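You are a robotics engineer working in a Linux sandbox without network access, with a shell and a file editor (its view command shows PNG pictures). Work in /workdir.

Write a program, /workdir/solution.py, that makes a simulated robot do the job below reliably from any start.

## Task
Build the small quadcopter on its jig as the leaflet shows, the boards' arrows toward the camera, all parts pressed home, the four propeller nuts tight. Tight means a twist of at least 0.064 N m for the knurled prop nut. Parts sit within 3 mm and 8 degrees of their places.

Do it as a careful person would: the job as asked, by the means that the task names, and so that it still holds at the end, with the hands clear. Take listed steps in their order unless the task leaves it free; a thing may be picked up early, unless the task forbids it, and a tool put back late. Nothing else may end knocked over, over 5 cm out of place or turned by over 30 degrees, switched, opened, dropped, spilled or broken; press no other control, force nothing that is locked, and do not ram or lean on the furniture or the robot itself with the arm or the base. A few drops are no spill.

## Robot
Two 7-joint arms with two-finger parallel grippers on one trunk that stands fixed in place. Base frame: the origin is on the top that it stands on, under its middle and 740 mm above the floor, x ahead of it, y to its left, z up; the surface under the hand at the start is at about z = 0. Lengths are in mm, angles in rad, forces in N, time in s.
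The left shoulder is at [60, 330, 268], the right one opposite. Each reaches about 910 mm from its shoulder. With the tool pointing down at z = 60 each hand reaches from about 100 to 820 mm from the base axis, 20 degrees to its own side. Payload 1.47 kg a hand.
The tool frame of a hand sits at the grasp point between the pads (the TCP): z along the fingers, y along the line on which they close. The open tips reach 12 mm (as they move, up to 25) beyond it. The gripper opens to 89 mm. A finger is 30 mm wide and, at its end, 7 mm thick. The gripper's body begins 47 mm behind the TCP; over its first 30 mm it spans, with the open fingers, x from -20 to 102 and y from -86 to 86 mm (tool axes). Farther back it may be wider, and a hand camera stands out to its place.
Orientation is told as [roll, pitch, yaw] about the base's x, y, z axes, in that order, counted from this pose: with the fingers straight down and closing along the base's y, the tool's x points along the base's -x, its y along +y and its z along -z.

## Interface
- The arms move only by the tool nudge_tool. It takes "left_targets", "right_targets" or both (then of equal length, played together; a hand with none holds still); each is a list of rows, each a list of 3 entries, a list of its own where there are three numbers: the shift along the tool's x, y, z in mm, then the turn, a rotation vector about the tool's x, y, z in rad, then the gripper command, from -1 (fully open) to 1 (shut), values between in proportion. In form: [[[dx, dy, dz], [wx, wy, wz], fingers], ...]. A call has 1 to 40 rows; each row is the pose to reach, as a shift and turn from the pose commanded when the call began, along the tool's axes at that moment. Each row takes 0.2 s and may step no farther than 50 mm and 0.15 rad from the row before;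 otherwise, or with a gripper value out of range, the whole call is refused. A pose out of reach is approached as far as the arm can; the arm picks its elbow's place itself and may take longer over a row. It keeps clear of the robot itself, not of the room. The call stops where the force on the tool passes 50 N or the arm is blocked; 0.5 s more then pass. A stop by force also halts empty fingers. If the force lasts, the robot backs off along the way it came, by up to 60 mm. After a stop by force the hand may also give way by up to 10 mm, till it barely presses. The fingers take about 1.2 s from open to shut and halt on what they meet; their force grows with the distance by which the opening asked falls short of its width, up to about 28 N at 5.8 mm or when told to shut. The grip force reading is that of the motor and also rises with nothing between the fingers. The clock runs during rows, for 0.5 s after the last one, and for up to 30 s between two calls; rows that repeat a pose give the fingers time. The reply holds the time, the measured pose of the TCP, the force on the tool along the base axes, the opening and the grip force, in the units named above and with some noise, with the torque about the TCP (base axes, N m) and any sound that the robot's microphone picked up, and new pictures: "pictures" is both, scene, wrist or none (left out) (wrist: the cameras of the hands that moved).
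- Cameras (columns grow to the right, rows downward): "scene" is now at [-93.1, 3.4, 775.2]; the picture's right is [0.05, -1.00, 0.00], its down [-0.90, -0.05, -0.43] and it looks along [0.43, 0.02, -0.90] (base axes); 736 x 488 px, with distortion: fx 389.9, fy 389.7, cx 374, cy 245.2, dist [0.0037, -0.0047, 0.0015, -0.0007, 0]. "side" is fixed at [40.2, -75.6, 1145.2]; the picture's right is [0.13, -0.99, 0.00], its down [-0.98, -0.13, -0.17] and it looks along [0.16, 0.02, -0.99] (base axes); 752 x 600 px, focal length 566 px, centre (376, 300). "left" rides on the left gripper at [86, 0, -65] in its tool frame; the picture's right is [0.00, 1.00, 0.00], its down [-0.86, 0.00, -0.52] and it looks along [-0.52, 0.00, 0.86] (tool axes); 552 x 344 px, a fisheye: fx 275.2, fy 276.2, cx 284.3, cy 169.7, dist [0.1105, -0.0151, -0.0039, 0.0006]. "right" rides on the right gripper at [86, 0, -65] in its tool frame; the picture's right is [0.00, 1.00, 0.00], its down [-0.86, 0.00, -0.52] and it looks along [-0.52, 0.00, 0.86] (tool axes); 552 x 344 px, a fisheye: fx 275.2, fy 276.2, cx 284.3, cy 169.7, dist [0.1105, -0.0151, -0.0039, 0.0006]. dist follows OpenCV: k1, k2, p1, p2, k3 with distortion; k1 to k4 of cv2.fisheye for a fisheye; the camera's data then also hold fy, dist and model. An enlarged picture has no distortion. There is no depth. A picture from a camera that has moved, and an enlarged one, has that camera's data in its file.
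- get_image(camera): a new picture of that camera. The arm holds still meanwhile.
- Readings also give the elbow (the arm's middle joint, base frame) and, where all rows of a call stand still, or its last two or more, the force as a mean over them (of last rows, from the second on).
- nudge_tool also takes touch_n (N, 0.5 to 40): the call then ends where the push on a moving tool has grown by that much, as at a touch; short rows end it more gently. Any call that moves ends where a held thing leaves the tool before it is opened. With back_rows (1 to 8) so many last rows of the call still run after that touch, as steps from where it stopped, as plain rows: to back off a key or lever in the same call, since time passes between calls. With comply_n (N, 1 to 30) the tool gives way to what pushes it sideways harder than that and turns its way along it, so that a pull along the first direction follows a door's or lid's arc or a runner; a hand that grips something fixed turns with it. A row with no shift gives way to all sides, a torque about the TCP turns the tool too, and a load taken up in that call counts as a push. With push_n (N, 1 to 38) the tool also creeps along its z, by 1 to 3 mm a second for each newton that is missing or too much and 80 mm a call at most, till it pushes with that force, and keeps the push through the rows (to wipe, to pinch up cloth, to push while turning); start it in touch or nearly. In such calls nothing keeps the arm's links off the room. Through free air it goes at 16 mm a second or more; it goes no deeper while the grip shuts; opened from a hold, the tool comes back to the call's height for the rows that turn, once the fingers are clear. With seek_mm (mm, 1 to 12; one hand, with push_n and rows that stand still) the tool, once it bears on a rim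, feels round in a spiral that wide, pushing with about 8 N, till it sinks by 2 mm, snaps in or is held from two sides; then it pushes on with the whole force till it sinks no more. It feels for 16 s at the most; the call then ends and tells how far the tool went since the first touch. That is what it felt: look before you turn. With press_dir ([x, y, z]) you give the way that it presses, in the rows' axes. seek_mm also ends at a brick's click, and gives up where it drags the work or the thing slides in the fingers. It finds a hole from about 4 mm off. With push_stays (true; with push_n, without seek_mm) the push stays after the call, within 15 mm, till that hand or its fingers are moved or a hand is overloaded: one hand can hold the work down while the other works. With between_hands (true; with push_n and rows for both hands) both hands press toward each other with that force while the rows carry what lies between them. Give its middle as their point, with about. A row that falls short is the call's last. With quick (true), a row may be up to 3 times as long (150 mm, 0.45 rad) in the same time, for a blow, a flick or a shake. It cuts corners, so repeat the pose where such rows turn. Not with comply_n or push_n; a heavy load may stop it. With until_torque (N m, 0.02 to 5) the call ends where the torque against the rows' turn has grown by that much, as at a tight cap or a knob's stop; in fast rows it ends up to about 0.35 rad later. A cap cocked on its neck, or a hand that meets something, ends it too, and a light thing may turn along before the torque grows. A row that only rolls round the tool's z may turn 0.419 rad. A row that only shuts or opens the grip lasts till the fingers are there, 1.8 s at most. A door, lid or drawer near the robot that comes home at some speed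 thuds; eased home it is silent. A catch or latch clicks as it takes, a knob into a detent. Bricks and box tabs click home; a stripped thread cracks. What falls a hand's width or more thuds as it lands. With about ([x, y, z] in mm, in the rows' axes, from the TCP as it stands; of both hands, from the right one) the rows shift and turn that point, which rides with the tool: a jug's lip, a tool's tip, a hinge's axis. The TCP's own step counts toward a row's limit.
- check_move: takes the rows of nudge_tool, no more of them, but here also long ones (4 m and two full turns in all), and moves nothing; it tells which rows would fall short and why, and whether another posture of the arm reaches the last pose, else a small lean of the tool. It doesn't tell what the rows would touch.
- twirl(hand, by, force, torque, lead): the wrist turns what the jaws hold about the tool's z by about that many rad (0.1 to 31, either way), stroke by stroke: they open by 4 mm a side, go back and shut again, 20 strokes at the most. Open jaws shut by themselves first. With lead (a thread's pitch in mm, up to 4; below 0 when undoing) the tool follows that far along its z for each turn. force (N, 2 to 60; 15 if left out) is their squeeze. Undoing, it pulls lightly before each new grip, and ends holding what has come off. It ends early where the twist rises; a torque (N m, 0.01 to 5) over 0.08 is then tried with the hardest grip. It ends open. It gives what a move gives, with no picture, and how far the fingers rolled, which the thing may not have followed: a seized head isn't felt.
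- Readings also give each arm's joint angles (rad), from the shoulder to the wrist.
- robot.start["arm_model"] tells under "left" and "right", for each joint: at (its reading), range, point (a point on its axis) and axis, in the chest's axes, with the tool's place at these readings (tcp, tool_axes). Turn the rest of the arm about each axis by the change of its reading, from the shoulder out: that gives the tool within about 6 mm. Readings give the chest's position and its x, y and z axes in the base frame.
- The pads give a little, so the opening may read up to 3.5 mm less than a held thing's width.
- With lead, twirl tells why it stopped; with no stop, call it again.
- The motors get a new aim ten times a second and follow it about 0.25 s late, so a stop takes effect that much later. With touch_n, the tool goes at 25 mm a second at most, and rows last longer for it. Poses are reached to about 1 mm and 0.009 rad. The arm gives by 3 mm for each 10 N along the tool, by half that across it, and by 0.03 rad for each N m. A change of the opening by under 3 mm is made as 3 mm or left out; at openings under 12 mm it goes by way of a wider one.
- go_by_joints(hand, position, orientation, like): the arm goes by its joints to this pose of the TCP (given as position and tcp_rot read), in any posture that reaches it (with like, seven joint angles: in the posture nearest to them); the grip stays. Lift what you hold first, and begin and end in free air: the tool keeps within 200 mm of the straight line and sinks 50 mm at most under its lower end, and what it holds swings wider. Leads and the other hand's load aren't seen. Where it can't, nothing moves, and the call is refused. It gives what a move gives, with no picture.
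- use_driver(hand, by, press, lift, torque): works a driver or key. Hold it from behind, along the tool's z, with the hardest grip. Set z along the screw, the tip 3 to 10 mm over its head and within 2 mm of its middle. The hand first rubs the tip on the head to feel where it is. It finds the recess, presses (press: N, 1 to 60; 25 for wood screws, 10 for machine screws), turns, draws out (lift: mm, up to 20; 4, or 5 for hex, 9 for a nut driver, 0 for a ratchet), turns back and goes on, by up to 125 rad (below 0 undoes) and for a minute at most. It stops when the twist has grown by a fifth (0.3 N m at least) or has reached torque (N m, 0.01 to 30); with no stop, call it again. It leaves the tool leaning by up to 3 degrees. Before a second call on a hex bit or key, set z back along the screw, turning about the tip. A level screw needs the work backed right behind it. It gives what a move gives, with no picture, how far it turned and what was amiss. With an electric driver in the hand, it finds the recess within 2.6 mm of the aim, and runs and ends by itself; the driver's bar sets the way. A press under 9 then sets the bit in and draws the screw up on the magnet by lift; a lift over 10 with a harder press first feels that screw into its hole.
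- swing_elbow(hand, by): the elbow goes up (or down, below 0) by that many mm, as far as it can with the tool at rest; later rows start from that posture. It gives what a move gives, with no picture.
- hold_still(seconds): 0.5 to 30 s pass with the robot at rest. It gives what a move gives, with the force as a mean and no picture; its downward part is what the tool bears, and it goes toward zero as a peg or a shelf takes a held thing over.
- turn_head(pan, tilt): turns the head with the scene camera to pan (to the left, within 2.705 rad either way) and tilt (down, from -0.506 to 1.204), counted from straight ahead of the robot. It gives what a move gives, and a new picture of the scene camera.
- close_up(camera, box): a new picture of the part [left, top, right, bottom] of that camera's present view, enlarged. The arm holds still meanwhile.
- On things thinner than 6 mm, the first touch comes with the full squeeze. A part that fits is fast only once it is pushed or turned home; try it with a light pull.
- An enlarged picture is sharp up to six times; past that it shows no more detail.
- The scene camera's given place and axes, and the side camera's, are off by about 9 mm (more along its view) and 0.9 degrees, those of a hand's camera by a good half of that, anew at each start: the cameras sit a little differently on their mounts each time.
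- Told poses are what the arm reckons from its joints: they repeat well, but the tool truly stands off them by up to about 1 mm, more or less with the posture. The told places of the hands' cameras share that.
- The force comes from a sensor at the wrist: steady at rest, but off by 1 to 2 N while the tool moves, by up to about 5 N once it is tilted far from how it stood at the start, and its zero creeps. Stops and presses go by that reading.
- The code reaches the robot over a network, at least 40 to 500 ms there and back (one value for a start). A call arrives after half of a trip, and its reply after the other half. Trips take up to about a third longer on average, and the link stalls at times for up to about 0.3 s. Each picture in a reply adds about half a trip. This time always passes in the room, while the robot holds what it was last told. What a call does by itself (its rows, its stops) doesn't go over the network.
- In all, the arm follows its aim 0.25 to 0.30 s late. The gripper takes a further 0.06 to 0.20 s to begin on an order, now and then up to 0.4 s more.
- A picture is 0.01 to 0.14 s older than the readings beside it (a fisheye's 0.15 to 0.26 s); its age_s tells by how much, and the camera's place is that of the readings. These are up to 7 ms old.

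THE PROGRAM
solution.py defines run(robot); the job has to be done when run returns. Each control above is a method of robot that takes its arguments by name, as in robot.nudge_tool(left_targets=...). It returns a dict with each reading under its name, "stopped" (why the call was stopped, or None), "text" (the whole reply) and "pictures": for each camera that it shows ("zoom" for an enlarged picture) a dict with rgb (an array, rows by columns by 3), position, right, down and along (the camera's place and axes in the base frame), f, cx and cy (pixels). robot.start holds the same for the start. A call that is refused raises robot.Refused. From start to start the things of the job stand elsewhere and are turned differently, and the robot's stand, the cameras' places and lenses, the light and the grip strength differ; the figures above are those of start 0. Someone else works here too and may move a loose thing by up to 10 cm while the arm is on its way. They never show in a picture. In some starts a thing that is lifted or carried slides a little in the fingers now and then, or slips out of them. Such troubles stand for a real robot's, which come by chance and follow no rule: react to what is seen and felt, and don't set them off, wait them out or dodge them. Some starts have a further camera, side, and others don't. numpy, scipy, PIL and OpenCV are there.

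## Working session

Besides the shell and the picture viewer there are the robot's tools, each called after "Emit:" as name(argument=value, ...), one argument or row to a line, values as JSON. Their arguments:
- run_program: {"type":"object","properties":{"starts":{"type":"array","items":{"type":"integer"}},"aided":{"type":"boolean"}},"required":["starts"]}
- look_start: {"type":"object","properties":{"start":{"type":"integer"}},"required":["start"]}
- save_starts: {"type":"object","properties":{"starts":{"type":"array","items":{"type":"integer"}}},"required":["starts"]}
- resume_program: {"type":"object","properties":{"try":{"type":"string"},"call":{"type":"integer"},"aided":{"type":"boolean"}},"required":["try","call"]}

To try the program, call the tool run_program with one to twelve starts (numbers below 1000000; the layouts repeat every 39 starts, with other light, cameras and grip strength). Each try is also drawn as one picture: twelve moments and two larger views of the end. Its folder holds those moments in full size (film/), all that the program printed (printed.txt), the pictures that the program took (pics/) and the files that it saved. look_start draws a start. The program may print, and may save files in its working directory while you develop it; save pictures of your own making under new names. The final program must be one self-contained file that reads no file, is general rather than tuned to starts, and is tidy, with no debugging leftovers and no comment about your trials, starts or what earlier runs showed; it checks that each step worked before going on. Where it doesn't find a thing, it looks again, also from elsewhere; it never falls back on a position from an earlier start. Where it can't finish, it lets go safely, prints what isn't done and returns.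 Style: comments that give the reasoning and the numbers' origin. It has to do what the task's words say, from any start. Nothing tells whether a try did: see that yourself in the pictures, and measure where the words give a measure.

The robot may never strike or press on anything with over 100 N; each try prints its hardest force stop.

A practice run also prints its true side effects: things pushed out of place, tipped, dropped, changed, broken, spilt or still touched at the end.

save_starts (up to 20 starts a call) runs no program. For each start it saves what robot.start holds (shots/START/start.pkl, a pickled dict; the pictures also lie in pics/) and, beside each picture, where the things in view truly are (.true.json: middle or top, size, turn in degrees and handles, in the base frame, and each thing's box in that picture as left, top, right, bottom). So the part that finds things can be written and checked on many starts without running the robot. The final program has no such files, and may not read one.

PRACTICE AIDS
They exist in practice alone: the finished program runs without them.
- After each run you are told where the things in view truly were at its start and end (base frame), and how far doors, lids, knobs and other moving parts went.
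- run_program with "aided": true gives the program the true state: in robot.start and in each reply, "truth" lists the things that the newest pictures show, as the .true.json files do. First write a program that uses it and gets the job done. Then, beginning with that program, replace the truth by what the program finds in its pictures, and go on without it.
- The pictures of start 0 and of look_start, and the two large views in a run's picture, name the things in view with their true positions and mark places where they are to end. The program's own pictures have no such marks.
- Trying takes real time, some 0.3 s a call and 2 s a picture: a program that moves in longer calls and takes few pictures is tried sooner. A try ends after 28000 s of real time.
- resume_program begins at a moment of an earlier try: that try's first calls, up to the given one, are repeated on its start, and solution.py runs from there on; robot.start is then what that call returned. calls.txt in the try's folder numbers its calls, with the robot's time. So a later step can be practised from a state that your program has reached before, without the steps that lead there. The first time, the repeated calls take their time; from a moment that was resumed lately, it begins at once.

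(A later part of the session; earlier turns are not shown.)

View /workdir/v/a.png

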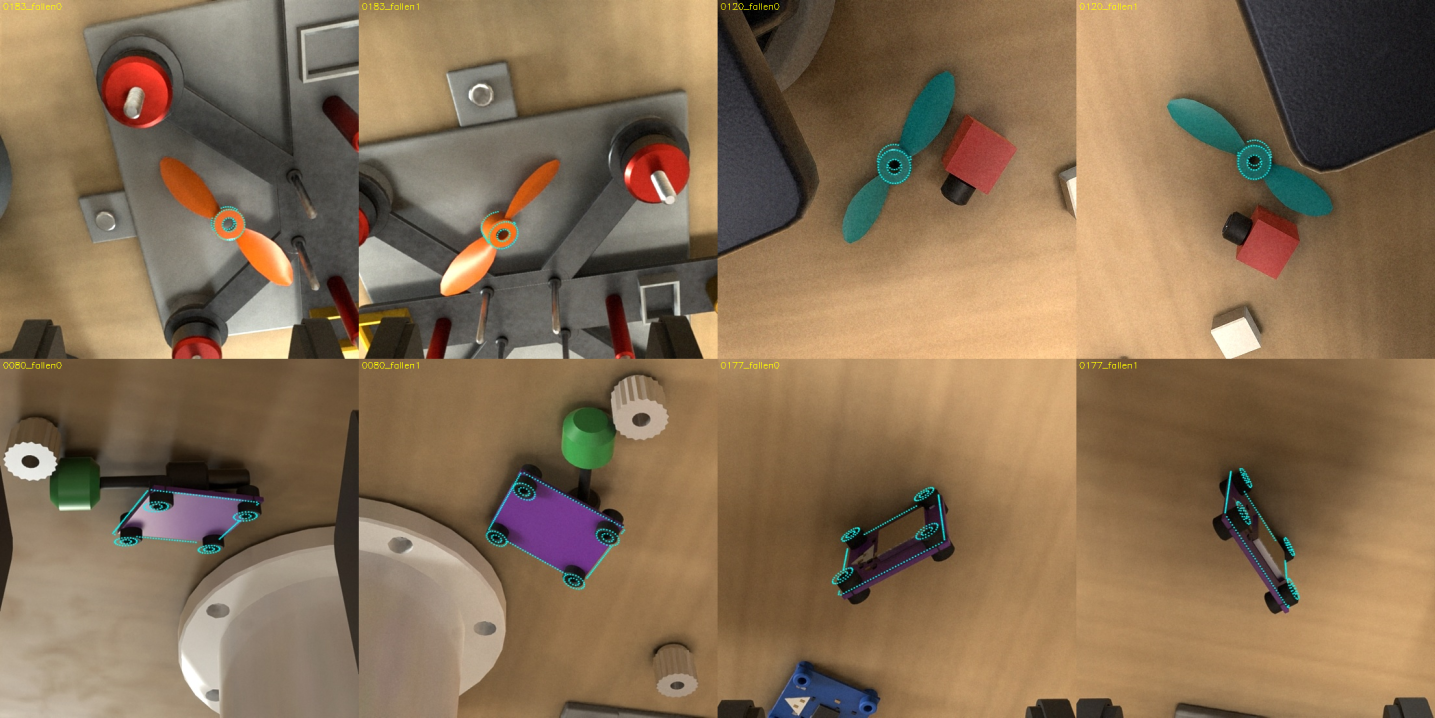

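```bash
cd /workdir && wc -l src/*.py && ls runs | tail -30
```

```text
## ctx 11: noise floor in nearest_edges (3x), new antenna model, move.taken prior, antenna slope in pick. 4 runs go in parallel at the same speed as 2.
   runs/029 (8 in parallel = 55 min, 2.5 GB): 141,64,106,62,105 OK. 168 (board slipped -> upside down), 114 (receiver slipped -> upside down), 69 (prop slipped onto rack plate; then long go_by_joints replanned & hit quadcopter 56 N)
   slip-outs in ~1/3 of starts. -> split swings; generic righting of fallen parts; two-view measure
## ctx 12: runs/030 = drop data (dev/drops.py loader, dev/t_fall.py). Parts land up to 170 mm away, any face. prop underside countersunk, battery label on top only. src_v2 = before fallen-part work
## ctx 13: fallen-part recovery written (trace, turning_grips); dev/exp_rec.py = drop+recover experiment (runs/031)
    80 src/10_geometry.py
   152 src/20_shapes.py
   265 src/30_vision.py
   247 src/40_models.py
   313 src/45_finding.py
   226 src/50_arm.py
   169 src/55_room.py
   132 src/58_moving.py
   307 src/60_seeing.py
   282 src/70_planning.py
   276 src/75_handling.py
    81 src/80_job.py
  2530 total
026_start68
027_start68
028_start58
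028_start65
028_start72
028_start73
029_start105
029_start106
029_start114
029_start141
029_start168
029_start62
029_start64
029_start69
030_start0
030_start1
030_start10
030_start2
030_start3
030_start4
030_start7
030_start8
031_start0
031_start1
031_start10
031_start2
031_start3
031_start4
031_start7
031_start8
```

```bash
cd /workdir && cat src/10_geometry.py src/20_shapes.py src/40_models.py
```

```text
import collections
import contextlib
import copy
import functools
import heapq
import itertools

import cv2
import numpy as np
from scipy import ndimage, spatial
from scipy.optimize import least_squares
from scipy.spatial.transform import Rotation

# ---------------------------------------------------------------------------------------------
# Poses: 4x4 matrices, lengths in mm.
# ---------------------------------------------------------------------------------------------

FINGERS_DOWN = np.diag([-1.0, 1.0, -1.0, 1.0])      # the tool's axes at roll = pitch = yaw = 0


def shift(x=0.0, y=0.0, z=0.0):
    pose = np.eye(4)
    pose[:3, 3] = x, y, z
    return pose


def turn(x=0.0, y=0.0, z=0.0):
    """The pose turned by this rotation vector."""
    pose = np.eye(4)
    pose[:3, :3] = cv2.Rodrigues(np.array([x, y, z], float))[0]
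    return pose


def inverse(pose):
    back = np.eye(4)
    back[:3, :3] = pose[:3, :3].T
    back[:3, 3] = -pose[:3, :3].T @ pose[:3, 3]
    return back


def carry(pose, points):
    return np.asarray(points, float) @ pose[:3, :3].T + pose[:3, 3]


def as_pose(step):
    """Six numbers (shift, rotation vector) as a pose."""
    return shift(*step[:3]) @ turn(*step[3:])


def as_step(pose):
    return np.r_[pose[:3, 3], Rotation.from_matrix(pose[:3, :3]).as_rotvec()]


def heading(pose):
    return np.arctan2(pose[1, 0], pose[0, 0])


def lean(pose):
    """Angle between the pose's z axis and the vertical."""
    return np.arccos(np.clip(pose[2, 2], -1.0, 1.0))


def about(point, motion):
    """The motion, carried out about this point instead of the origin."""
    return shift(*point) @ motion @ shift(*-np.asarray(point))


def levelled(tool):
    """The orientation with the fingers straight down that closes the same way as this tool."""
    return turn(z=np.arctan2(-tool[0, 1], tool[1, 1])) @ FINGERS_DOWN


def wrap(angle, period=2 * np.pi):
    return (angle + period / 2) % period - period / 2


def unit(vectors):
    return vectors / np.maximum(np.linalg.norm(vectors, axis=-1, keepdims=True), 1e-9)


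# ---------------------------------------------------------------------------------------------
# Shapes: every thing is a few boxes and cylinders. They give the edges to look for in a picture,
# tell which edges are hidden, and serve for the clearance checks.
# ---------------------------------------------------------------------------------------------

CORNERS = (1, 1), (1, -1), (-1, -1), (-1, 1)


class Solid:
    """A box or cylinder, maybe with a bore, along the z of its own pose.

    edges names those that show in pictures: t(op) and b(ottom), or the n(earer) and f(arther)
    of the two; s(ides); h (the bore's nearer rim).
    """

    def __init__(self, is_round, pose, half, bore, edges):
        self.is_round, self.pose, self.edges = is_round, pose, edges
        self.half = np.array(half, float)
        self.bore = None if bore is None else np.array(bore, float)
        self.back = inverse(pose)

    def moved(self, pose):
        return Solid(self.is_round, pose @ self.pose, self.half, self.bore, self.edges)

    def corners(self, margin=0.0):
        """The corners of its hull; a cylinder counts as a twelve-sided prism."""
        angle = np.arange(12) * np.pi / 6
        base = np.c_[np.cos(angle), np.sin(angle)] if self.is_round else np.array(CORNERS)
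        return carry(self.pose, np.vstack([np.insert(base, 2, z, 1) for z in (-1, 1)])
                     * (self.half + margin))

    def rim(self, half, z, pitch):
        if self.is_round:
            count = max(8, int(2 * np.pi * half[0] / pitch))
            angle = np.arange(count) * 2 * np.pi / count
            c, s = np.cos(angle), np.sin(angle)
            return [(np.c_[half[0] * c, half[0] * s, np.full(count, z)], np.c_[-s, c, 0 * c])]
        corners = [(half[0] * a, half[1] * b, z) for a, b in ((1, 1), (-1, 1), (-1, -1), (1, -1))]
        return [self._line(corners[i - 1], corners[i], pitch) for i in range(4)]

    @staticmethod
    def _line(start, end, pitch):
        along = np.subtract(end, start)
        count = max(1, int(np.linalg.norm(along) / pitch - 0.37))
        share = (np.arange(count)[:, None] + 1.0) / (count + 1)
        return start + share * along, np.tile(unit(along), (count, 1))

    def outline(self, eye, pitch):
        """Points on the edges, and the edges' directions, as seen from eye."""
        x, y, z = self.half
        ex, ey, ez = carry(self.back, eye)
        levels = {"t": z, "b": -z, "n": np.copysign(z, ez), "f": np.copysign(z, -ez), "h": np.copysign(z, ez)}
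        curves = [curve for name, level in levels.items() if name in self.edges
                  for curve in self.rim(self.bore if name == "h" else self.half, level, pitch)]
        if "s" in self.edges:
            feet = [(x, y), (-x, y), (-x, -y), (x, -y)]
            if self.is_round:
                spread = np.arccos(min(1.0, x / max(np.hypot(ex, ey), 1e-6)))
                feet = [(x * np.cos(a), x * np.sin(a))
                        for a in np.arctan2(ey, ex) + np.array([spread, -spread])]
            curves += [self._line((a, b, -z), (a, b, z), pitch) for a, b in feet]
        return [(carry(self.pose, p), t @ self.pose[:3, :3].T) for p, t in curves]

    def _crossing(self, half, start, ray):
        """Where rays enter and leave the endless prism of this cross-section."""
        if self.is_round:
            a = (ray[:, :2] ** 2).sum(1) + 1e-12
            b = (ray[:, :2] * start[:, :2]).sum(1)
            root = b * b - a * ((start[:, :2] ** 2).sum(1) - half[0] ** 2)
            gap = np.sqrt(np.abs(root)) * np.sign(root)
            return (-b - gap) / a, (-b + gap) / a
        ends = (np.array([-1, 1])[:, None, None] * half[:2] - start[:, :2]) / ray[:, :2]
        return ends.min(0).max(1), ends.max(0).min(1)

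    def hides(self, points, eye):
        """Which points the solid hides from eye; it is shrunk a little to spare its own edges."""
        start = carry(self.back, points)
        ray = carry(self.back, eye) - start + 1e-9
        near, far = self._crossing(self.half - 0.05, start, ray)
        ends = (np.array([[-1], [1]]) * (self.half[2] - 0.05) - start[:, 2]) / ray[:, 2]
        near = np.maximum(np.maximum(near, ends.min(0)), 0.0)
        far = np.minimum(np.minimum(far, ends.max(0)), 1.0)
        hit = near < far
        if self.bore is not None:
            enter, leave = self._crossing(self.bore + 0.05, start, ray)
            hit &= (enter > near) | (leave < far)
        return hit

    def distance(self, points):
        """How far points lie outside the solid (below 0: inside)."""
        p = np.abs(carry(self.back, points))
        if self.is_round:
            radial = np.hypot(p[:, 0], p[:, 1])
            out = np.c_[radial - self.half[0], p[:, 2] - self.half[2]]
            if self.bore is not None:
                out[:, 0] = np.maximum(out[:, 0], self.bore[0] - radial)
        else:
            out = p - self.half
        return np.linalg.norm(np.maximum(out, 0), axis=1) + np.minimum(out.max(1), 0)


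def box(length, width, low, high, at=(0, 0), wall=None, edges="tbs"):
    half = np.array([length / 2, width / 2, (high - low) / 2])
    bore = None if wall is None else half - wall
    return Solid(False, shift(*at, (low + high) / 2), half, bore, edges)


def cylinder(diameter, low, high, at=(0, 0), bore=None, edges="tbs"):
    half = diameter / 2, diameter / 2, (high - low) / 2
    return Solid(True, shift(*at, (low + high) / 2), half, bore and [bore / 2] * 3, edges)


def rod(start, end, diameter):
    """A cylinder between two points, reaching a radius beyond each."""
    along = np.subtract(end, start, dtype=float)
    tip = unit(np.cross([0, 0, 1], along + 1e-6)) * np.arccos(unit(along)[2])
    solid = cylinder(diameter, -diameter / 2, np.linalg.norm(along) + diameter / 2)
    return solid.moved(shift(*start) @ turn(*tip))


def placed(shape, pose):
    return [solid.moved(pose) for solid in shape]


def cloud_of(shape, pitch=2.0):
    """Points all over a shape's surface, about pitch apart."""
    points = []
    for solid in shape:
        spans = [np.linspace(-half, half, int(2 * half / pitch) + 2) for half in solid.half]
        inside = np.stack(np.meshgrid(*spans), -1).reshape(-1, 3)
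        if solid.is_round:
            radius = np.hypot(inside[:, :1], inside[:, 1:2]) + 1e-9
            inside[:, :2] *= np.clip(radius, 0 if solid.bore is None else solid.bore[0],
                                     solid.half[0]) / radius
        elif solid.bore is not None:
            inside = inside[(np.abs(inside[:, :2]) >= solid.bore[:2]).any(1)]
        inside = carry(solid.pose, inside)
        inside = inside[solid.distance(inside) > -0.1]
        points.append(inside[np.unique(np.rint(inside * 1.5 / pitch), axis=0, return_index=True)[1]])
    return np.vstack(points)


def visible_edges(shape, eye, pitch, screens=()):
    """Edge points and directions of a shape that eye sees; screens are other solids in the way."""
    curves = [curve for solid in shape for curve in solid.outline(eye, pitch)]
    points, tangents = (np.vstack(column) for column in zip(*curves))
    seen = np.ones(len(points), bool)
    for solid in list(shape) + list(screens):
        seen &= ~solid.hides(points, eye)
    return points, tangents, seen


# ---------------------------------------------------------------------------------------------
# The kit, as measured in enlarged pictures. The frame's origin is the middle of its top face,
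# x toward the camera's pocket. A part's origin is the middle of its underside, as it is mounted.
# ---------------------------------------------------------------------------------------------

MOTORS = [(60.0 * a, 66.0 * b) for a, b in CORNERS]
STACK_PINS = [(15.25 * a, 15.25 * b) for a, b in CORNERS]
STANDOFFS = (40.0, 0.0), (-40.0, 0.0)
FRAME_HEIGHT = 21.4                 # of the frame's top face above the table
PLATE_HEIGHT = 8.7                  # of the jig's plate and of the rack's
PEG_HEIGHT = 15.4                   # of the propellers on their rack


def frame_shape():
    shape = [box(23.7, 23.7, 0, 7, (66, 0), 1.08, "tbsh"),              # camera pocket
             box(16.7, 22.7, 0, 7, (-60, 0), 1.08, "tbsh"),             # receiver pocket
             cylinder(13.5, 0, 13.2, (-88, 0), 8, "bs"),                # antenna socket
             cylinder(12.66, 12.2, 14, (-88, 0), 9.45, "th")]
    for at in MOTORS:
        shape += [cylinder(31, -3, 0, at, edges="t"), cylinder(23, 3, 14.3, at, edges="ts"),
                  cylinder(20, 13.3, 16, at, edges="t"), cylinder(5, 16, 32.5, at, edges="s"),
                  cylinder(3, 32, 34, at, edges="t")]
    for at in STACK_PINS:
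        shape += [cylinder(6, 0, 2.4, at, edges="t"), cylinder(3, 2.4, 31.5, at, edges="s"),
                  cylinder(1.6, 31, 33, at, edges="t")]
    for at in STANDOFFS:
        shape += [cylinder(7.5, 0, 36.2, at), cylinder(5, 36.2, 42.5, at, edges="s"),
                  cylinder(3, 42, 44, at, edges="t")]
    return shape


def jig_shape():
    """The frame's plates and the jig under them. They only serve as obstacles."""
    shape = [box(156, 168, -FRAME_HEIGHT, -13), box(24, 212, -FRAME_HEIGHT, -13),
             box(180, 29, -4, 0, (-9, 0)), box(42, 42, -4, 0)]
    shape += [box(178, 15, -4, 0).moved(turn(z=np.arctan2(y, x))) for x, y in MOTORS[:2]]
    return shape + [cylinder(31, -13, 0, at) for at in MOTORS]


def board_shape():
    shape = [box(38, 38, 3.9, 5.4, edges="n")]
    return shape + [cylinder(7.5, 0, 9, at, 3.7, "nh") for at in STACK_PINS]


def guard_shape():
    """The wall flares toward its upper rim."""
    shape = [cylinder(86, 0, 26, bore=82.3, edges="b"), cylinder(88.3, 26, 30, bore=86, edges="th"),
             cylinder(82.5, 0, 0.1, bore=82.3, edges="h"), cylinder(28.6, 0, 12, bore=24.1, edges="tbh")]
    spoke = box(27, 3.75, 0, 3, (27.7, 0), edges="t")
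    return shape + [spoke.moved(turn(z=i * np.pi / 2)) for i in range(4)]


def ring_of(radius, z, count=12):
    angle = (np.arange(count) + 0.5) * 2 * np.pi / count
    return np.c_[radius * np.cos(angle), radius * np.sin(angle), np.full(count, z)]


def grid_of(xs, ys, zs):
    return np.array(list(itertools.product(xs, ys, zs)), float)


class Kind:
    """A kind of part.

    colours: names of colours, each with the points where it shows; the first is the plainest.
    lying: the same for when it lies any other way, if they differ.
    rests: the poses in which it is laid out, the usual one first.
    period: the turn about its z after which it looks the same; 0 if it is round.
    sides: (turn about its z, width, height of the fingertips) for each way to close the fingers on it.
    press: if it snaps in, the heights of the fingertips where they shut and where they press it.
    """

    def __init__(self, name, shape, colours, period, sides, press=None, rests=(np.eye(4),), lying=None):
        self.name, self.shape, self.colours, self.rests, self.period = name, shape, colours, rests, period
        self.sides, self.press, self.lying = sides, press, lying or colours
        self.cloud = cloud_of(shape)
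        self.middle = (self.cloud.min(0) + self.cloud.max(0)) / 2
        self.radius = np.hypot(*((self.cloud - self.middle) @ rests[0][:2, :3].T).T).max()

    def marks(self, pose):
        """Its colours with the points where they show at this pose."""
        return [(colour, carry(pose, spots))
                for colour, spots in (self.lying if lean(pose) > 0.3 else self.colours).items()]

    def lowest(self, pose):
        return carry(pose, self.cloud)[:, 2].min()

    def grounded(self, pose):
        """The pose with the same turn that stands on the table, with the middle over the origin."""
        return shift(*-carry(pose, self.middle)[:2], -self.lowest(pose)) @ pose

    def faces(self):
        """The poses in which it may come to lie; what is over 40 mm tall topples."""
        poses = map(self.grounded, self.attitudes(np.pi / 2))
        return [pose for pose in poses if carry(pose, self.cloud)[:, 2].max() < 40]

    def attitudes(self, step):
        """Its turns from upright to upside down, about step rad apart, but for turns about the vertical."""
        for tilt in np.arange(0, 3.15, step):
            count = max(1, 4 * round(np.pi / 2 * np.sin(tilt) / step))
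            for spin in range(max(1, round(count * self.period / 2 / np.pi))):
                yield turn(y=tilt) @ turn(z=spin * 2 * np.pi / count)


def all_round(ways, width, tips, first=0.0):
    return [(first + way * 2 * np.pi / ways, width, tips) for way in range(ways)]


def board(name, colour):
    """The colour shows best along the edges, between the grommets."""
    spots = np.vstack([grid_of((-17.5, 17.5), (-9, -5, 5, 9), [5.4]),
                       grid_of((-9, -5, 5, 9), (-17.5, 17.5), [5.4])])
    return Kind(name, board_shape(), {colour: spots}, np.pi / 2, all_round(4, 38, 1.2))


def propeller(colour):
    """The twisted blades have no fixed outline, so only the hub's edges count. Its underside is countersunk."""
    shape = [cylinder(13.7, 0.4, 8.5, bore=5.6, edges="fs"), cylinder(12.7, 8.5, 9, bore=5.6, edges="th"),
             cylinder(12.7, 0, 0.4, bore=7.3, edges="bh"), cylinder(8, 0.8, 0.9, bore=5.6, edges="h"),
             box(31, 12, 1, 8, (22.5, 0), edges=""), box(31, 12, 1, 8, (-22.5, 0), edges="")]
    spots = np.vstack([grid_of((-33, -27, -21, -15, 15, 21, 27, 33), [0], [4.5]), ring_of(4.7, 9, 4)])
    return Kind(colour + " propeller", shape, {colour: spots}, np.pi, all_round(2, 13.7, 1.0),
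                rests=[shift(z=PEG_HEIGHT), np.eye(4)])


FRAME, JIG = frame_shape(), jig_shape()
ON_ITS_SIDE = turn(y=np.pi / 2)

BOARDS = board("speed control board", "green"), board("flight control board", "blue"), board("video board", "purple")
PROPELLERS = ORANGE_PROPELLER, TEAL_PROPELLER = propeller("orange"), propeller("teal")
CAMERA = Kind(
    "camera",
    [box(19, 19, 0, 20.6)]
    + placed([cylinder(12, 9.5, 17.5), cylinder(10, 17, 18.5, edges="t")], shift(z=13.5) @ ON_ITS_SIDE),
    {"red": grid_of((-6, 0, 6), (-6, 0, 6), [20.6])},
    2 * np.pi, all_round(2, 19, 10.0), press=(26, 20.6),
    lying={"red": grid_of((-6, 0), (-6, 6), (3, 10, 17))})
RECEIVER = Kind(
    "receiver",
    [box(12, 18, 0, 18)],
    {"pale": grid_of((-3, 3), (-6.5, -4.5, 4.5, 6.5), [18])},
    np.pi, all_round(2, 18, 9.0), press=(23.5, 18), rests=[shift(z=6) @ ON_ITS_SIDE, np.eye(4)],
    lying={"pale": grid_of([-3], (-5, 0, 5), (4, 9, 14))})
ANTENNA = Kind(
    "antenna",
    [cylinder(6.5, 0.7, 15.3, edges="bs"), cylinder(12, 15.3, 27), cylinder(10, 27, 28.2, edges="t"),
     cylinder(4, 28.2, 50, edges="s"), cylinder(16.6, 52.9, 63), cylinder(10, 50, 66, edges="tb")],
    {"green": grid_of([-7], (-4, 0, 4), (55, 58, 61)), "black": grid_of([-3], (-2.5, 2.5), (19, 23))},
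    0, all_round(24, 16.6, 50.0), press=(71.5, 66),
    rests=[shift(z=z) @ turn(y=np.radians(angle)) for z, angle in ((4.6, 86), (3.4, 75), (16, 97.5), (13, 86))])
GUARD = Kind(
    "guard",
    guard_shape(),
    {"dark": np.vstack([ring_of(43.5, 30), ring_of(13.2, 12, 8)])},
    np.pi / 2, all_round(24, 28.6, 4.0), press=(8.5, 3))       # the fingers shut on its hub, over the spokes
NUT = Kind(
    "nut",
    [cylinder(16.3, 3, 14, bore=5.6, edges="tbsh"), cylinder(12.8, 0, 14, bore=5.6, edges="bsh")],
    {"pale": ring_of(5.5, 14, 8)},
    0, all_round(24, 16.3, 3.0), lying={"busy": grid_of((-3, 3), (-3, 3), (5, 11))})
DECK = Kind(
    "deck",
    [box(98.2, 36, 0, 3.5), box(66, 36, 3.5, 14, wall=1.55, edges="tbsh")]
    + [cylinder(8, 0, 3.5, at, 5.9, "h") for at in STANDOFFS],
    {"yellow": np.vstack([grid_of((-27, -9, 9, 27), (-17, 17), [13.5]), grid_of((-32, 32), (-8, 8), [13.5])])},
    np.pi, all_round(2, 36, 1.5) + all_round(2, 66, 5.0, np.pi / 2),
    press=(19.5, 3.5),                                          # on the floor of its pocket
    lying={"dark": grid_of((-45, -27, -9, 9, 27, 45), (-11, 11), [0])})
BATTERY = Kind(
    "battery",
    [box(60, 30, 0, 22.9, edges="bs"), box(58.7, 30, 22, 23, edges="t"), box(48.9, 29.9, 22, 23, edges="t")],
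    {"pale": grid_of((-20, -10, 0, 10, 20), (-10, 10), [23]), "dark": grid_of((-27, 27), (-9, 0, 9), [23])},
    np.pi, all_round(2, 30, 13.0) + all_round(2, 60, 13.0, np.pi / 2), press=(28.5, 23),
    lying={"grey": grid_of((-24, -8, 8, 24), (-9, 9), (5, 18))})
KINDS = (*BOARDS, *PROPELLERS, CAMERA, RECEIVER, ANTENNA, GUARD, NUT, DECK, BATTERY)

LEAFLET = placed([box(428, 306, -3, 0, (0, 153))], turn(z=np.pi / 2) @ turn(x=np.pi / 3))


class Seat:
    """Where a part belongs on the frame.

    guide: the height of the pins, shaft or pocket that lead it there.
    ways: into how many equal turns about its z it fits there alike, counted from angle.
    push: the force with which it is led down in the fingers.
    let_go: how far above its place it may be when they open.
    rest: how far above its place it then stands. A catch holds it 1.4 mm up till it is pressed.
    aside: how far along the frame from its middle it is pressed.
    """

    def __init__(self, kind, at, height, guide, ways, angle=0.0, push=14, let_go=3.0, rest=0.0, aside=0.0):
        self.kind, self.entry, self.push, self.let_go, self.aside = kind, guide - height, push, let_go, aside
        self.rest = 1.4 if kind.press else rest
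        self.poses = [shift(*at, height) @ turn(z=angle + i * 2 * np.pi / ways) for i in range(ways)]
        self.name = f"{kind.name} at x {at[0]:.0f}, y {at[1]:.0f} of the frame"


# The leaflet's steps in their order. It shows the guards' spokes along the diagonals, the blades
# across the frame, and teal propellers front left and rear right.
SEATS = [
    *(Seat(kind, (0, 0), 2.4 + 9 * i, 33, 1) for i, kind in enumerate(BOARDS)),
    # Over the receiver's middle the shut fingers would graze the rear standoff.
    Seat(RECEIVER, (-60, 0), 0, 7, 2, aside=-4),
    Seat(CAMERA, (66, 0), 0, 7, 1),
    # The antenna hangs in slanted fingers, where a harder push would swing it.
    Seat(ANTENNA, (-88, 0), 0, 14, 24, push=8),
    # A guard that is pushed over its motor's edge cocks and wedges; let go there, it slides down.
    *(Seat(GUARD, at, 0, 16, 4, np.pi / 4, push=4, let_go=16.5) for at in MOTORS),
    *(Seat(TEAL_PROPELLER if x * y > 0 else ORANGE_PROPELLER, (x, y), 16, 34, 2, np.pi / 2) for x, y in MOTORS),
    # A nut drops onto its thread six turns above its place.
    *(Seat(NUT, at, 25, 34, 24, push=10, let_go=8.2, rest=4.8) for at in MOTORS),
    Seat(DECK, (0, 0), 36.2, 44, 2),
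    Seat(BATTERY, (0, 0), 40.9, 50.2, 2, let_go=3.5),
]


class Part:
    """One part, at a pose; merit tells how well it matched there. One that has fallen may lie anyhow."""

    def __init__(self, kind, pose, merit=1.0, fallen=False):
        self.kind, self.pose, self.merit, self.fallen = kind, pose, merit, fallen
        self.measured = False               # whether the pose comes from close views

    def centre(self):
        return carry(self.pose, self.kind.middle)

    def is_lying(self):
        return lean(self.pose) > 0.3

    def is_on_peg(self):
        return self.kind in PROPELLERS and not self.fallen and self.pose[2, 3] > PEG_HEIGHT - 3

    def lies_about(self, rest, tolerance):
        """Whether it lies as in that pose, but for its place and a turn about the vertical."""
        return self.pose[2, :3] @ rest[2, :3] > np.cos(tolerance)

    def is_ready(self):
        """Whether it can go to its seat as it lies."""
        return self.lies_about(ANTENNA.rests[0], 0.35) if self.kind is ANTENNA else lean(self.pose) < 0.1

    def shape(self):
        return placed(self.kind.shape, self.pose)

    def cloud(self):
        return carry(self.pose, self.kind.cloud)
```

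```bash
cd /workdir && cat src/30_vision.py
```

```text
# ---------------------------------------------------------------------------------------------
# Measuring: a shape is laid over the edges of enlarged pictures.
# ---------------------------------------------------------------------------------------------

# The logarithms of red / green and blue / green of the table's wood under white light.
WOOD_RATIOS = np.array([0.21, -0.31])
# Middle and half width of a hue in degrees, and its least saturation. Glare pales the boards.
HUES = {"red": (0, 14, 0.42), "orange": (22, 14, 0.68), "yellow": (48, 13, 0.62), "green": (120, 38, 0.1),
        "teal": (173, 24, 0.25), "blue": (218, 25, 0.12), "purple": (278, 32, 0.1)}


def wood_colour(rgb, guess=WOOD_RATIOS, spread=0.12):
    """The softened picture, its colour ratios, and the commonest of them near the guess."""
    soft = cv2.GaussianBlur(np.asarray(rgb, np.float32), (0, 0), 1.0) + 4
    ratios = np.log(soft[..., ::2] / soft[..., 1:2])
    counts, *bins = np.histogram2d(*(ratios[::2, ::2] - guess).reshape(-1, 2).T,
                                   bins=31, range=[(-0.2, 0.2)] * 2)
    casts = np.stack(np.meshgrid(*[(b[1:] + b[:-1]) / 2 for b in bins], indexing="ij"), -1)
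    counts = (ndimage.gaussian_filter(counts, 1.5) + 1) * np.exp(-(casts ** 2).sum(2) / 2 / spread ** 2)
    return soft, ratios, guess + casts.reshape(-1, 2)[counts.argmax()]


class View:
    """An enlarged (so undistorted) picture.

    correction moves the told camera to where it is, screens are solids that block the sight,
    and wood is the table's colour as this camera usually shows it.
    """

    def __init__(self, picture, correction=np.eye(4), screens=(), wood=WOOD_RATIOS):
        told = shift(*picture["position"])
        axes = np.column_stack([picture["right"], picture["down"], picture["along"]])
        told[:3, :3] = Rotation.from_matrix(axes).as_matrix()
        self.pose = correction @ told
        self.eye = self.pose[:3, 3]
        self.f = picture["f"]
        self.centre = np.array([picture["cx"], picture["cy"]]) - 0.5
        self.rgb = np.asarray(picture["rgb"], np.float32)
        self.size = np.array(self.rgb.shape[1::-1])
        self.smooth = cv2.GaussianBlur(self.rgb, (0, 0), 0.8)
        rows = cv2.blur(self.smooth, (5, 1))
        self.noise = np.median(np.linalg.norm(rows[2:] - rows[:-2], axis=2)) / 2     # the slope of plain patches
        self.screens, self.wood = list(screens), wood
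        self._fields, self._tints = {}, None

    def project(self, points):
        p = (np.asarray(points, float) - self.eye) @ self.pose[:3, :3]
        return self.centre + self.f * p[..., :2] / np.maximum(p[..., 2:], 1.0)

    def on_level(self, pixels, z):
        """The points at height z that show at these pixels."""
        flat = (np.asarray(pixels, float) - self.centre) / self.f
        rays = np.concatenate([flat, np.ones(flat.shape[:-1] + (1,))], -1) @ self.pose[:3, :3].T
        return self.eye + rays * (z - self.eye[2]) / rays[..., 2:]

    def scale(self, point):
        """Pixels for a millimetre at that point."""
        return self.f / np.linalg.norm(point - self.eye)

    def shows(self, pixels, margin=0):
        return np.all((pixels >= margin) & (pixels <= self.size - 1 - margin), axis=-1)

    def lookup(self, mask, points):
        """A mask's values at these points; False outside the picture."""
        pixels = self.project(points)
        u, v = np.moveaxis(np.clip(np.rint(pixels), 0, self.size - 1).astype(int), -1, 0)
        return mask[v, u] & self.shows(pixels)

    def covered(self, solids, margin=0.0):
        """The mask of what these solids cover, each taken as convex and widened by margin mm."""
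        mask = np.zeros(self.size[::-1], np.uint8)
        for solid in solids:
            corners = solid.corners(margin)
            if np.all((corners - self.eye) @ self.pose[:3, 2] > 5):
                hull = cv2.convexHull(np.clip(self.project(corners), -9000, 9000).astype(np.int32))
                cv2.fillConvexPoly(mask, hull, 1)
        return mask > 0

    def speckled(self, points, margin):
        """The mask of what lies within margin mm of these points; unlike covered, it keeps holes open."""
        mask = np.zeros(self.size[::-1], np.uint8)
        pixels = self.project(points)
        mask[tuple(np.rint(pixels[self.shows(pixels)]).astype(int).T[::-1])] = 1
        size = 2 * round(margin * self.scale(self.on_level(self.size / 2, 0))) + 1
        return cv2.dilate(mask, np.ones((size, size))) > 0

    def sample(self, pixels):
        where = np.asarray(pixels, np.float32)
        grid = where.reshape(-1, where.shape[-2] if where.ndim > 2 else 1, 2)
        colours = cv2.remap(self.smooth, grid, None, cv2.INTER_LINEAR,
                            borderMode=cv2.BORDER_REPLICATE)
        return colours.reshape(where.shape[:-1] + (3,))

    def edge_field(self, shrink):
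        """The edges' directions as doubled angles (complex, length up to 1) in a shrunk picture.

        Contrast counts relative to brightness, so that an edge in shadow weighs as much.
        """
        if shrink not in self._fields:
            soft = np.log(cv2.GaussianBlur(self.rgb, (0, 0), 0.4 + 0.45 * shrink) + 20)
            soft = soft[::shrink, ::shrink]
            gx, gy = (cv2.Sobel(soft, cv2.CV_32F, a, 1 - a, scale=1 / 8) for a in (1, 0))
            weight = 1 / ((gx * gx + gy * gy).sum(2) + 0.05 ** 2)
            self._fields[shrink] = ((gx + 1j * gy) ** 2).sum(2) * weight
        return self._fields[shrink]

    def tint(self, name):
        """The mask of a colour. The table's wood serves as the reference for light and cast."""
        if self._tints is None:
            soft, ratios, table = wood_colour(self.rgb, self.wood, 0.06)
            wood = (np.linalg.norm(ratios - table, axis=2) < 0.13).astype(np.float32)
            small = cv2.resize(np.dstack([wood * soft[..., 1], wood]), None, fx=0.125, fy=0.125,
                               interpolation=cv2.INTER_AREA)
            small = cv2.GaussianBlur(small, (0, 0), 4) + 0.02 * small.mean((0, 1)) + 1e-6
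            light = cv2.resize(small[..., 0] / small[..., 1], tuple(self.size))
            balance = np.exp(np.insert(WOOD_RATIOS - table, 1, 0)).astype(np.float32)
            hue, strength, value = cv2.split(cv2.cvtColor(soft * balance, cv2.COLOR_RGB2HSV))
            self._tints = {key: (np.abs(wrap(hue - middle, 360)) < span) & (strength > least)
                           for key, (middle, span, least) in HUES.items()}
            self._tints.update(pale=(strength < 0.22) & (value > 0.95 * light), wood=wood > 0,
                               black=value < 0.8 * light, grey=strength < 0.3,
                               busy=cv2.GaussianBlur(np.abs(self.edge_field(1)), (0, 0), 3) > 0.15,
                               dark=((strength < 0.22) | self._tints["blue"]) & (value < 1.05 * light))
        return self._tints[name]

    def edges_of(self, shape, pose, pitch):
        """The shape's visible edge points (its own frame), their pixels and normals."""
        back = inverse(pose)
        points, tangents, seen = visible_edges(shape, carry(back, self.eye), pitch,
                                               placed(self.screens, back))
        pixels = self.project(carry(pose, points))
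        run = self.project(carry(pose, points + 0.05 * tangents)) - pixels
        # An edge that points at the camera has no direction in the picture.
        seen &= np.linalg.norm(run, axis=1) > 0.015 * self.scale(pose[:3, 3])
        seen &= self.shows(pixels, 4)
        return points[seen], pixels[seen], unit(run[seen])[:, ::-1] * [1, -1]

    def nearest_edges(self, pixels, normals, reach):
        """For each pixel, how far along its normal the likeliest edge lies (nan: none)."""
        offsets = np.arange(-int(reach) - 2, int(reach) + 3)
        line = pixels[:, None] + offsets[:, None] * normals[:, None]
        aside = normals[:, None, ::-1] * [1, -1]
        profile = sum(self.sample(line + k * aside) for k in (-2, -1, 0, 1, 2)) / 5
        slope = np.linalg.norm(profile[:, 2:] - profile[:, :-2], axis=2) / 2
        before, here, after = slope[:, :-2], slope[:, 1:-1], slope[:, 2:]
        contrast = here / (profile[:, 2:-2].mean(2) + 20)
        peak = (here > before) & (here >= after) & (contrast > 0.02) & (here > 3 * self.noise)
        where = offsets[2:-2] + 0.5 * (after - before) / np.maximum(2 * here - before - after, 1e-6)
        merit = peak * contrast / (contrast + 0.05) * np.exp(-2 * (np.clip(where / reach, -3, 3)) ** 2)
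        rows, best = np.arange(len(pixels)), merit.argmax(1)
        return np.where(merit[rows, best] > 0, where[rows, best], np.nan)


class Slider:
    """Slides outlines that lie about a place over a view, by up to reach mm in steps of about grain mm."""

    def __init__(self, view, place, reach, grain):
        self.view, self.grain = view, grain
        self.shrink = max(1, int(round(view.scale(place) * grain)))
        self.span = int(reach * view.scale(place) / self.shrink) + 1
        self.field = np.pad(view.edge_field(self.shrink), self.span + 1)

    def scores(self, shape, pose):
        """For each shift (rows by columns), how many of the outline's points lie on edges; and of how many."""
        _, pixels, normals = self.view.edges_of(shape, pose, 4 * self.grain)
        size = 2 * self.span + 1
        total = np.zeros((size, size), np.complex64)
        wanted = ((normals[:, 0] - 1j * normals[:, 1]) ** 2).astype(np.complex64)
        for (u, v), direction in zip(np.rint(pixels / self.shrink).astype(int) + 1, wanted):
            total += self.field[v:v + size, u:u + size] * direction
        return total.real, len(pixels)


def search(view, shape, poses, reach, grain=0.5):
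    """Slides each pose over its level by up to reach mm; gives (score, pose), the best first."""
    slider, found = Slider(view, poses[0][:3, 3], reach, grain), []
    for pose in poses:
        scores, count = slider.scores(shape, pose)
        if count >= 10:
            v, u = np.unravel_index(scores.argmax(), scores.shape)
            middle = carry(pose, np.mean([solid.pose[:3, 3] for solid in shape], 0))
            moved = view.on_level(view.project(middle) + slider.shrink * (np.array([u, v]) - slider.span), middle[2])
            found.append((scores[v, u] / count, shift(*(moved - middle)) @ pose))
    return sorted(found, key=lambda entry: -entry[0])


def search_in_space(views, shape, poses, place, reach, grain):
    """The same with several views, for poses about one place that may also be shifted in height.

    A short outline meets edges by chance more readily, so the score grows with the root of the length.
    """
    shifts = grid_of(*[np.arange(-reach, reach + grain, grain)] * 3)
    shifts = shifts[np.linalg.norm(shifts, axis=1) < reach]
    sliders, found = [Slider(view, place, 1.4 * reach, grain) for view in views], []
    cells = [np.clip(np.rint((view.project(place + shifts) - view.project(place)) / slider.shrink).astype(int)
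                     + slider.span, 0, 2 * slider.span).T for view, slider in zip(views, sliders)]
    for pose in poses:
        maps, counts = zip(*(slider.scores(shape, pose) for slider in sliders))
        scores = sum(one[v, u] for one, (u, v) in zip(maps, cells)) / np.sqrt(sum(counts) + 10)
        found.append((scores.max(), shift(*shifts[scores.argmax()]) @ pose))
    return found


# share: how much of the outline lies on edges. hits: how many of its points. info: the inverse covariance.
Fit = collections.namedtuple("Fit", "pose share hits info")


def refine(views, shape, pose, slack, axes=None, start=None, reaches=(1.6, 1.0, 0.6, 0.4, 0.4), pitch=1.0):
    """Fits the pose to the edges of the views.

    slack: how far it may lie from the given pose, as three shifts and three turns along axes
    (by default the base's axes at the shape's origin). start: a better first guess.
    reaches: how far, in mm, edges are looked for in each round.
    """
    axes = shift(*pose[:3, 3]) if axes is None else axes
    local, probes = inverse(axes) @ pose, np.diag([0.02] * 3 + [0.0005] * 3)
    # The arm stands about a millimetre off its told pose, so each of several views has a shift of its own.
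    slack = np.r_[slack, np.full(3 * len(views), 1.0 if len(views) > 1 else 1e-3)]
    unknowns = np.zeros(len(slack))
    if start is not None:
        unknowns[:6] = as_step(inverse(axes) @ start @ inverse(local))
    for reach in reaches:
        info, pull, hits, total = np.zeros((len(slack),) * 2), np.zeros(len(slack)), 0, 0
        for i, view in enumerate(views):
            mix = np.eye(6, len(slack))
            mix[:3, 6 + 3 * i:9 + 3 * i] = np.eye(3)
            step = mix @ unknowns
            pose = axes @ as_pose(step) @ local
            points, pixels, normals = view.edges_of(shape, pose, pitch)
            if not len(points):
                continue
            scale = view.scale(carry(pose, points.mean(0)))
            span = max(2.0, reach * scale)
            error = view.nearest_edges(pixels, normals, span)
            weight = np.nan_to_num(np.clip(1 - (error / span) ** 2, 0, 1) ** 2)
            hits += np.sum(np.abs(error) < max(1.0, 0.25 * scale))
            total += len(points)
            slopes = np.column_stack([
                ((view.project(carry(axes @ as_pose(step + probe) @ local, points)) - pixels)
                 * normals).sum(1) / probe.sum() for probe in probes]) @ mix
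            # Neighbouring points share their errors, so each counts as no better than 0.3 mm.
            weight /= max(1.0, 0.3 * scale) ** 2
            info += slopes.T @ (slopes * weight[:, None])
            pull += slopes.T @ (np.nan_to_num(error) * weight)
        unknowns += np.linalg.solve(info + np.diag(slack ** -2.0), pull - unknowns / slack ** 2)
    return Fit(axes @ as_pose(unknowns[:6]) @ local, hits / max(total, 20), hits, info[:6, :6])


def best_fit(view, shape, poses, reach, slack, axes=None):
    """The fit from the first pose if it convinces; else the best from all, each slid by up to reach.

    One picture hardly tells a shift along its sight, so a fit has to earn each millimetre that
    it lies from the first pose, a sideways one more than one in height.
    """
    def worth(fit):
        x, y, z = (fit.pose - poses[0])[:3, 3]
        return fit.share - 0.04 * np.hypot(x, y) - 0.015 * abs(z)

    fits = [refine([view], shape, poses[0], slack, axes)]
    if fits[0].share < 0.75:
        starts = search(view, shape, poses[:1], reach, 0.3) + search(view, shape, poses[1:] or poses, reach, 0.3)[:4]
        fits += [refine([view], shape, start, slack, axes) for _, start in starts]
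    return max(fits, key=worth)
```

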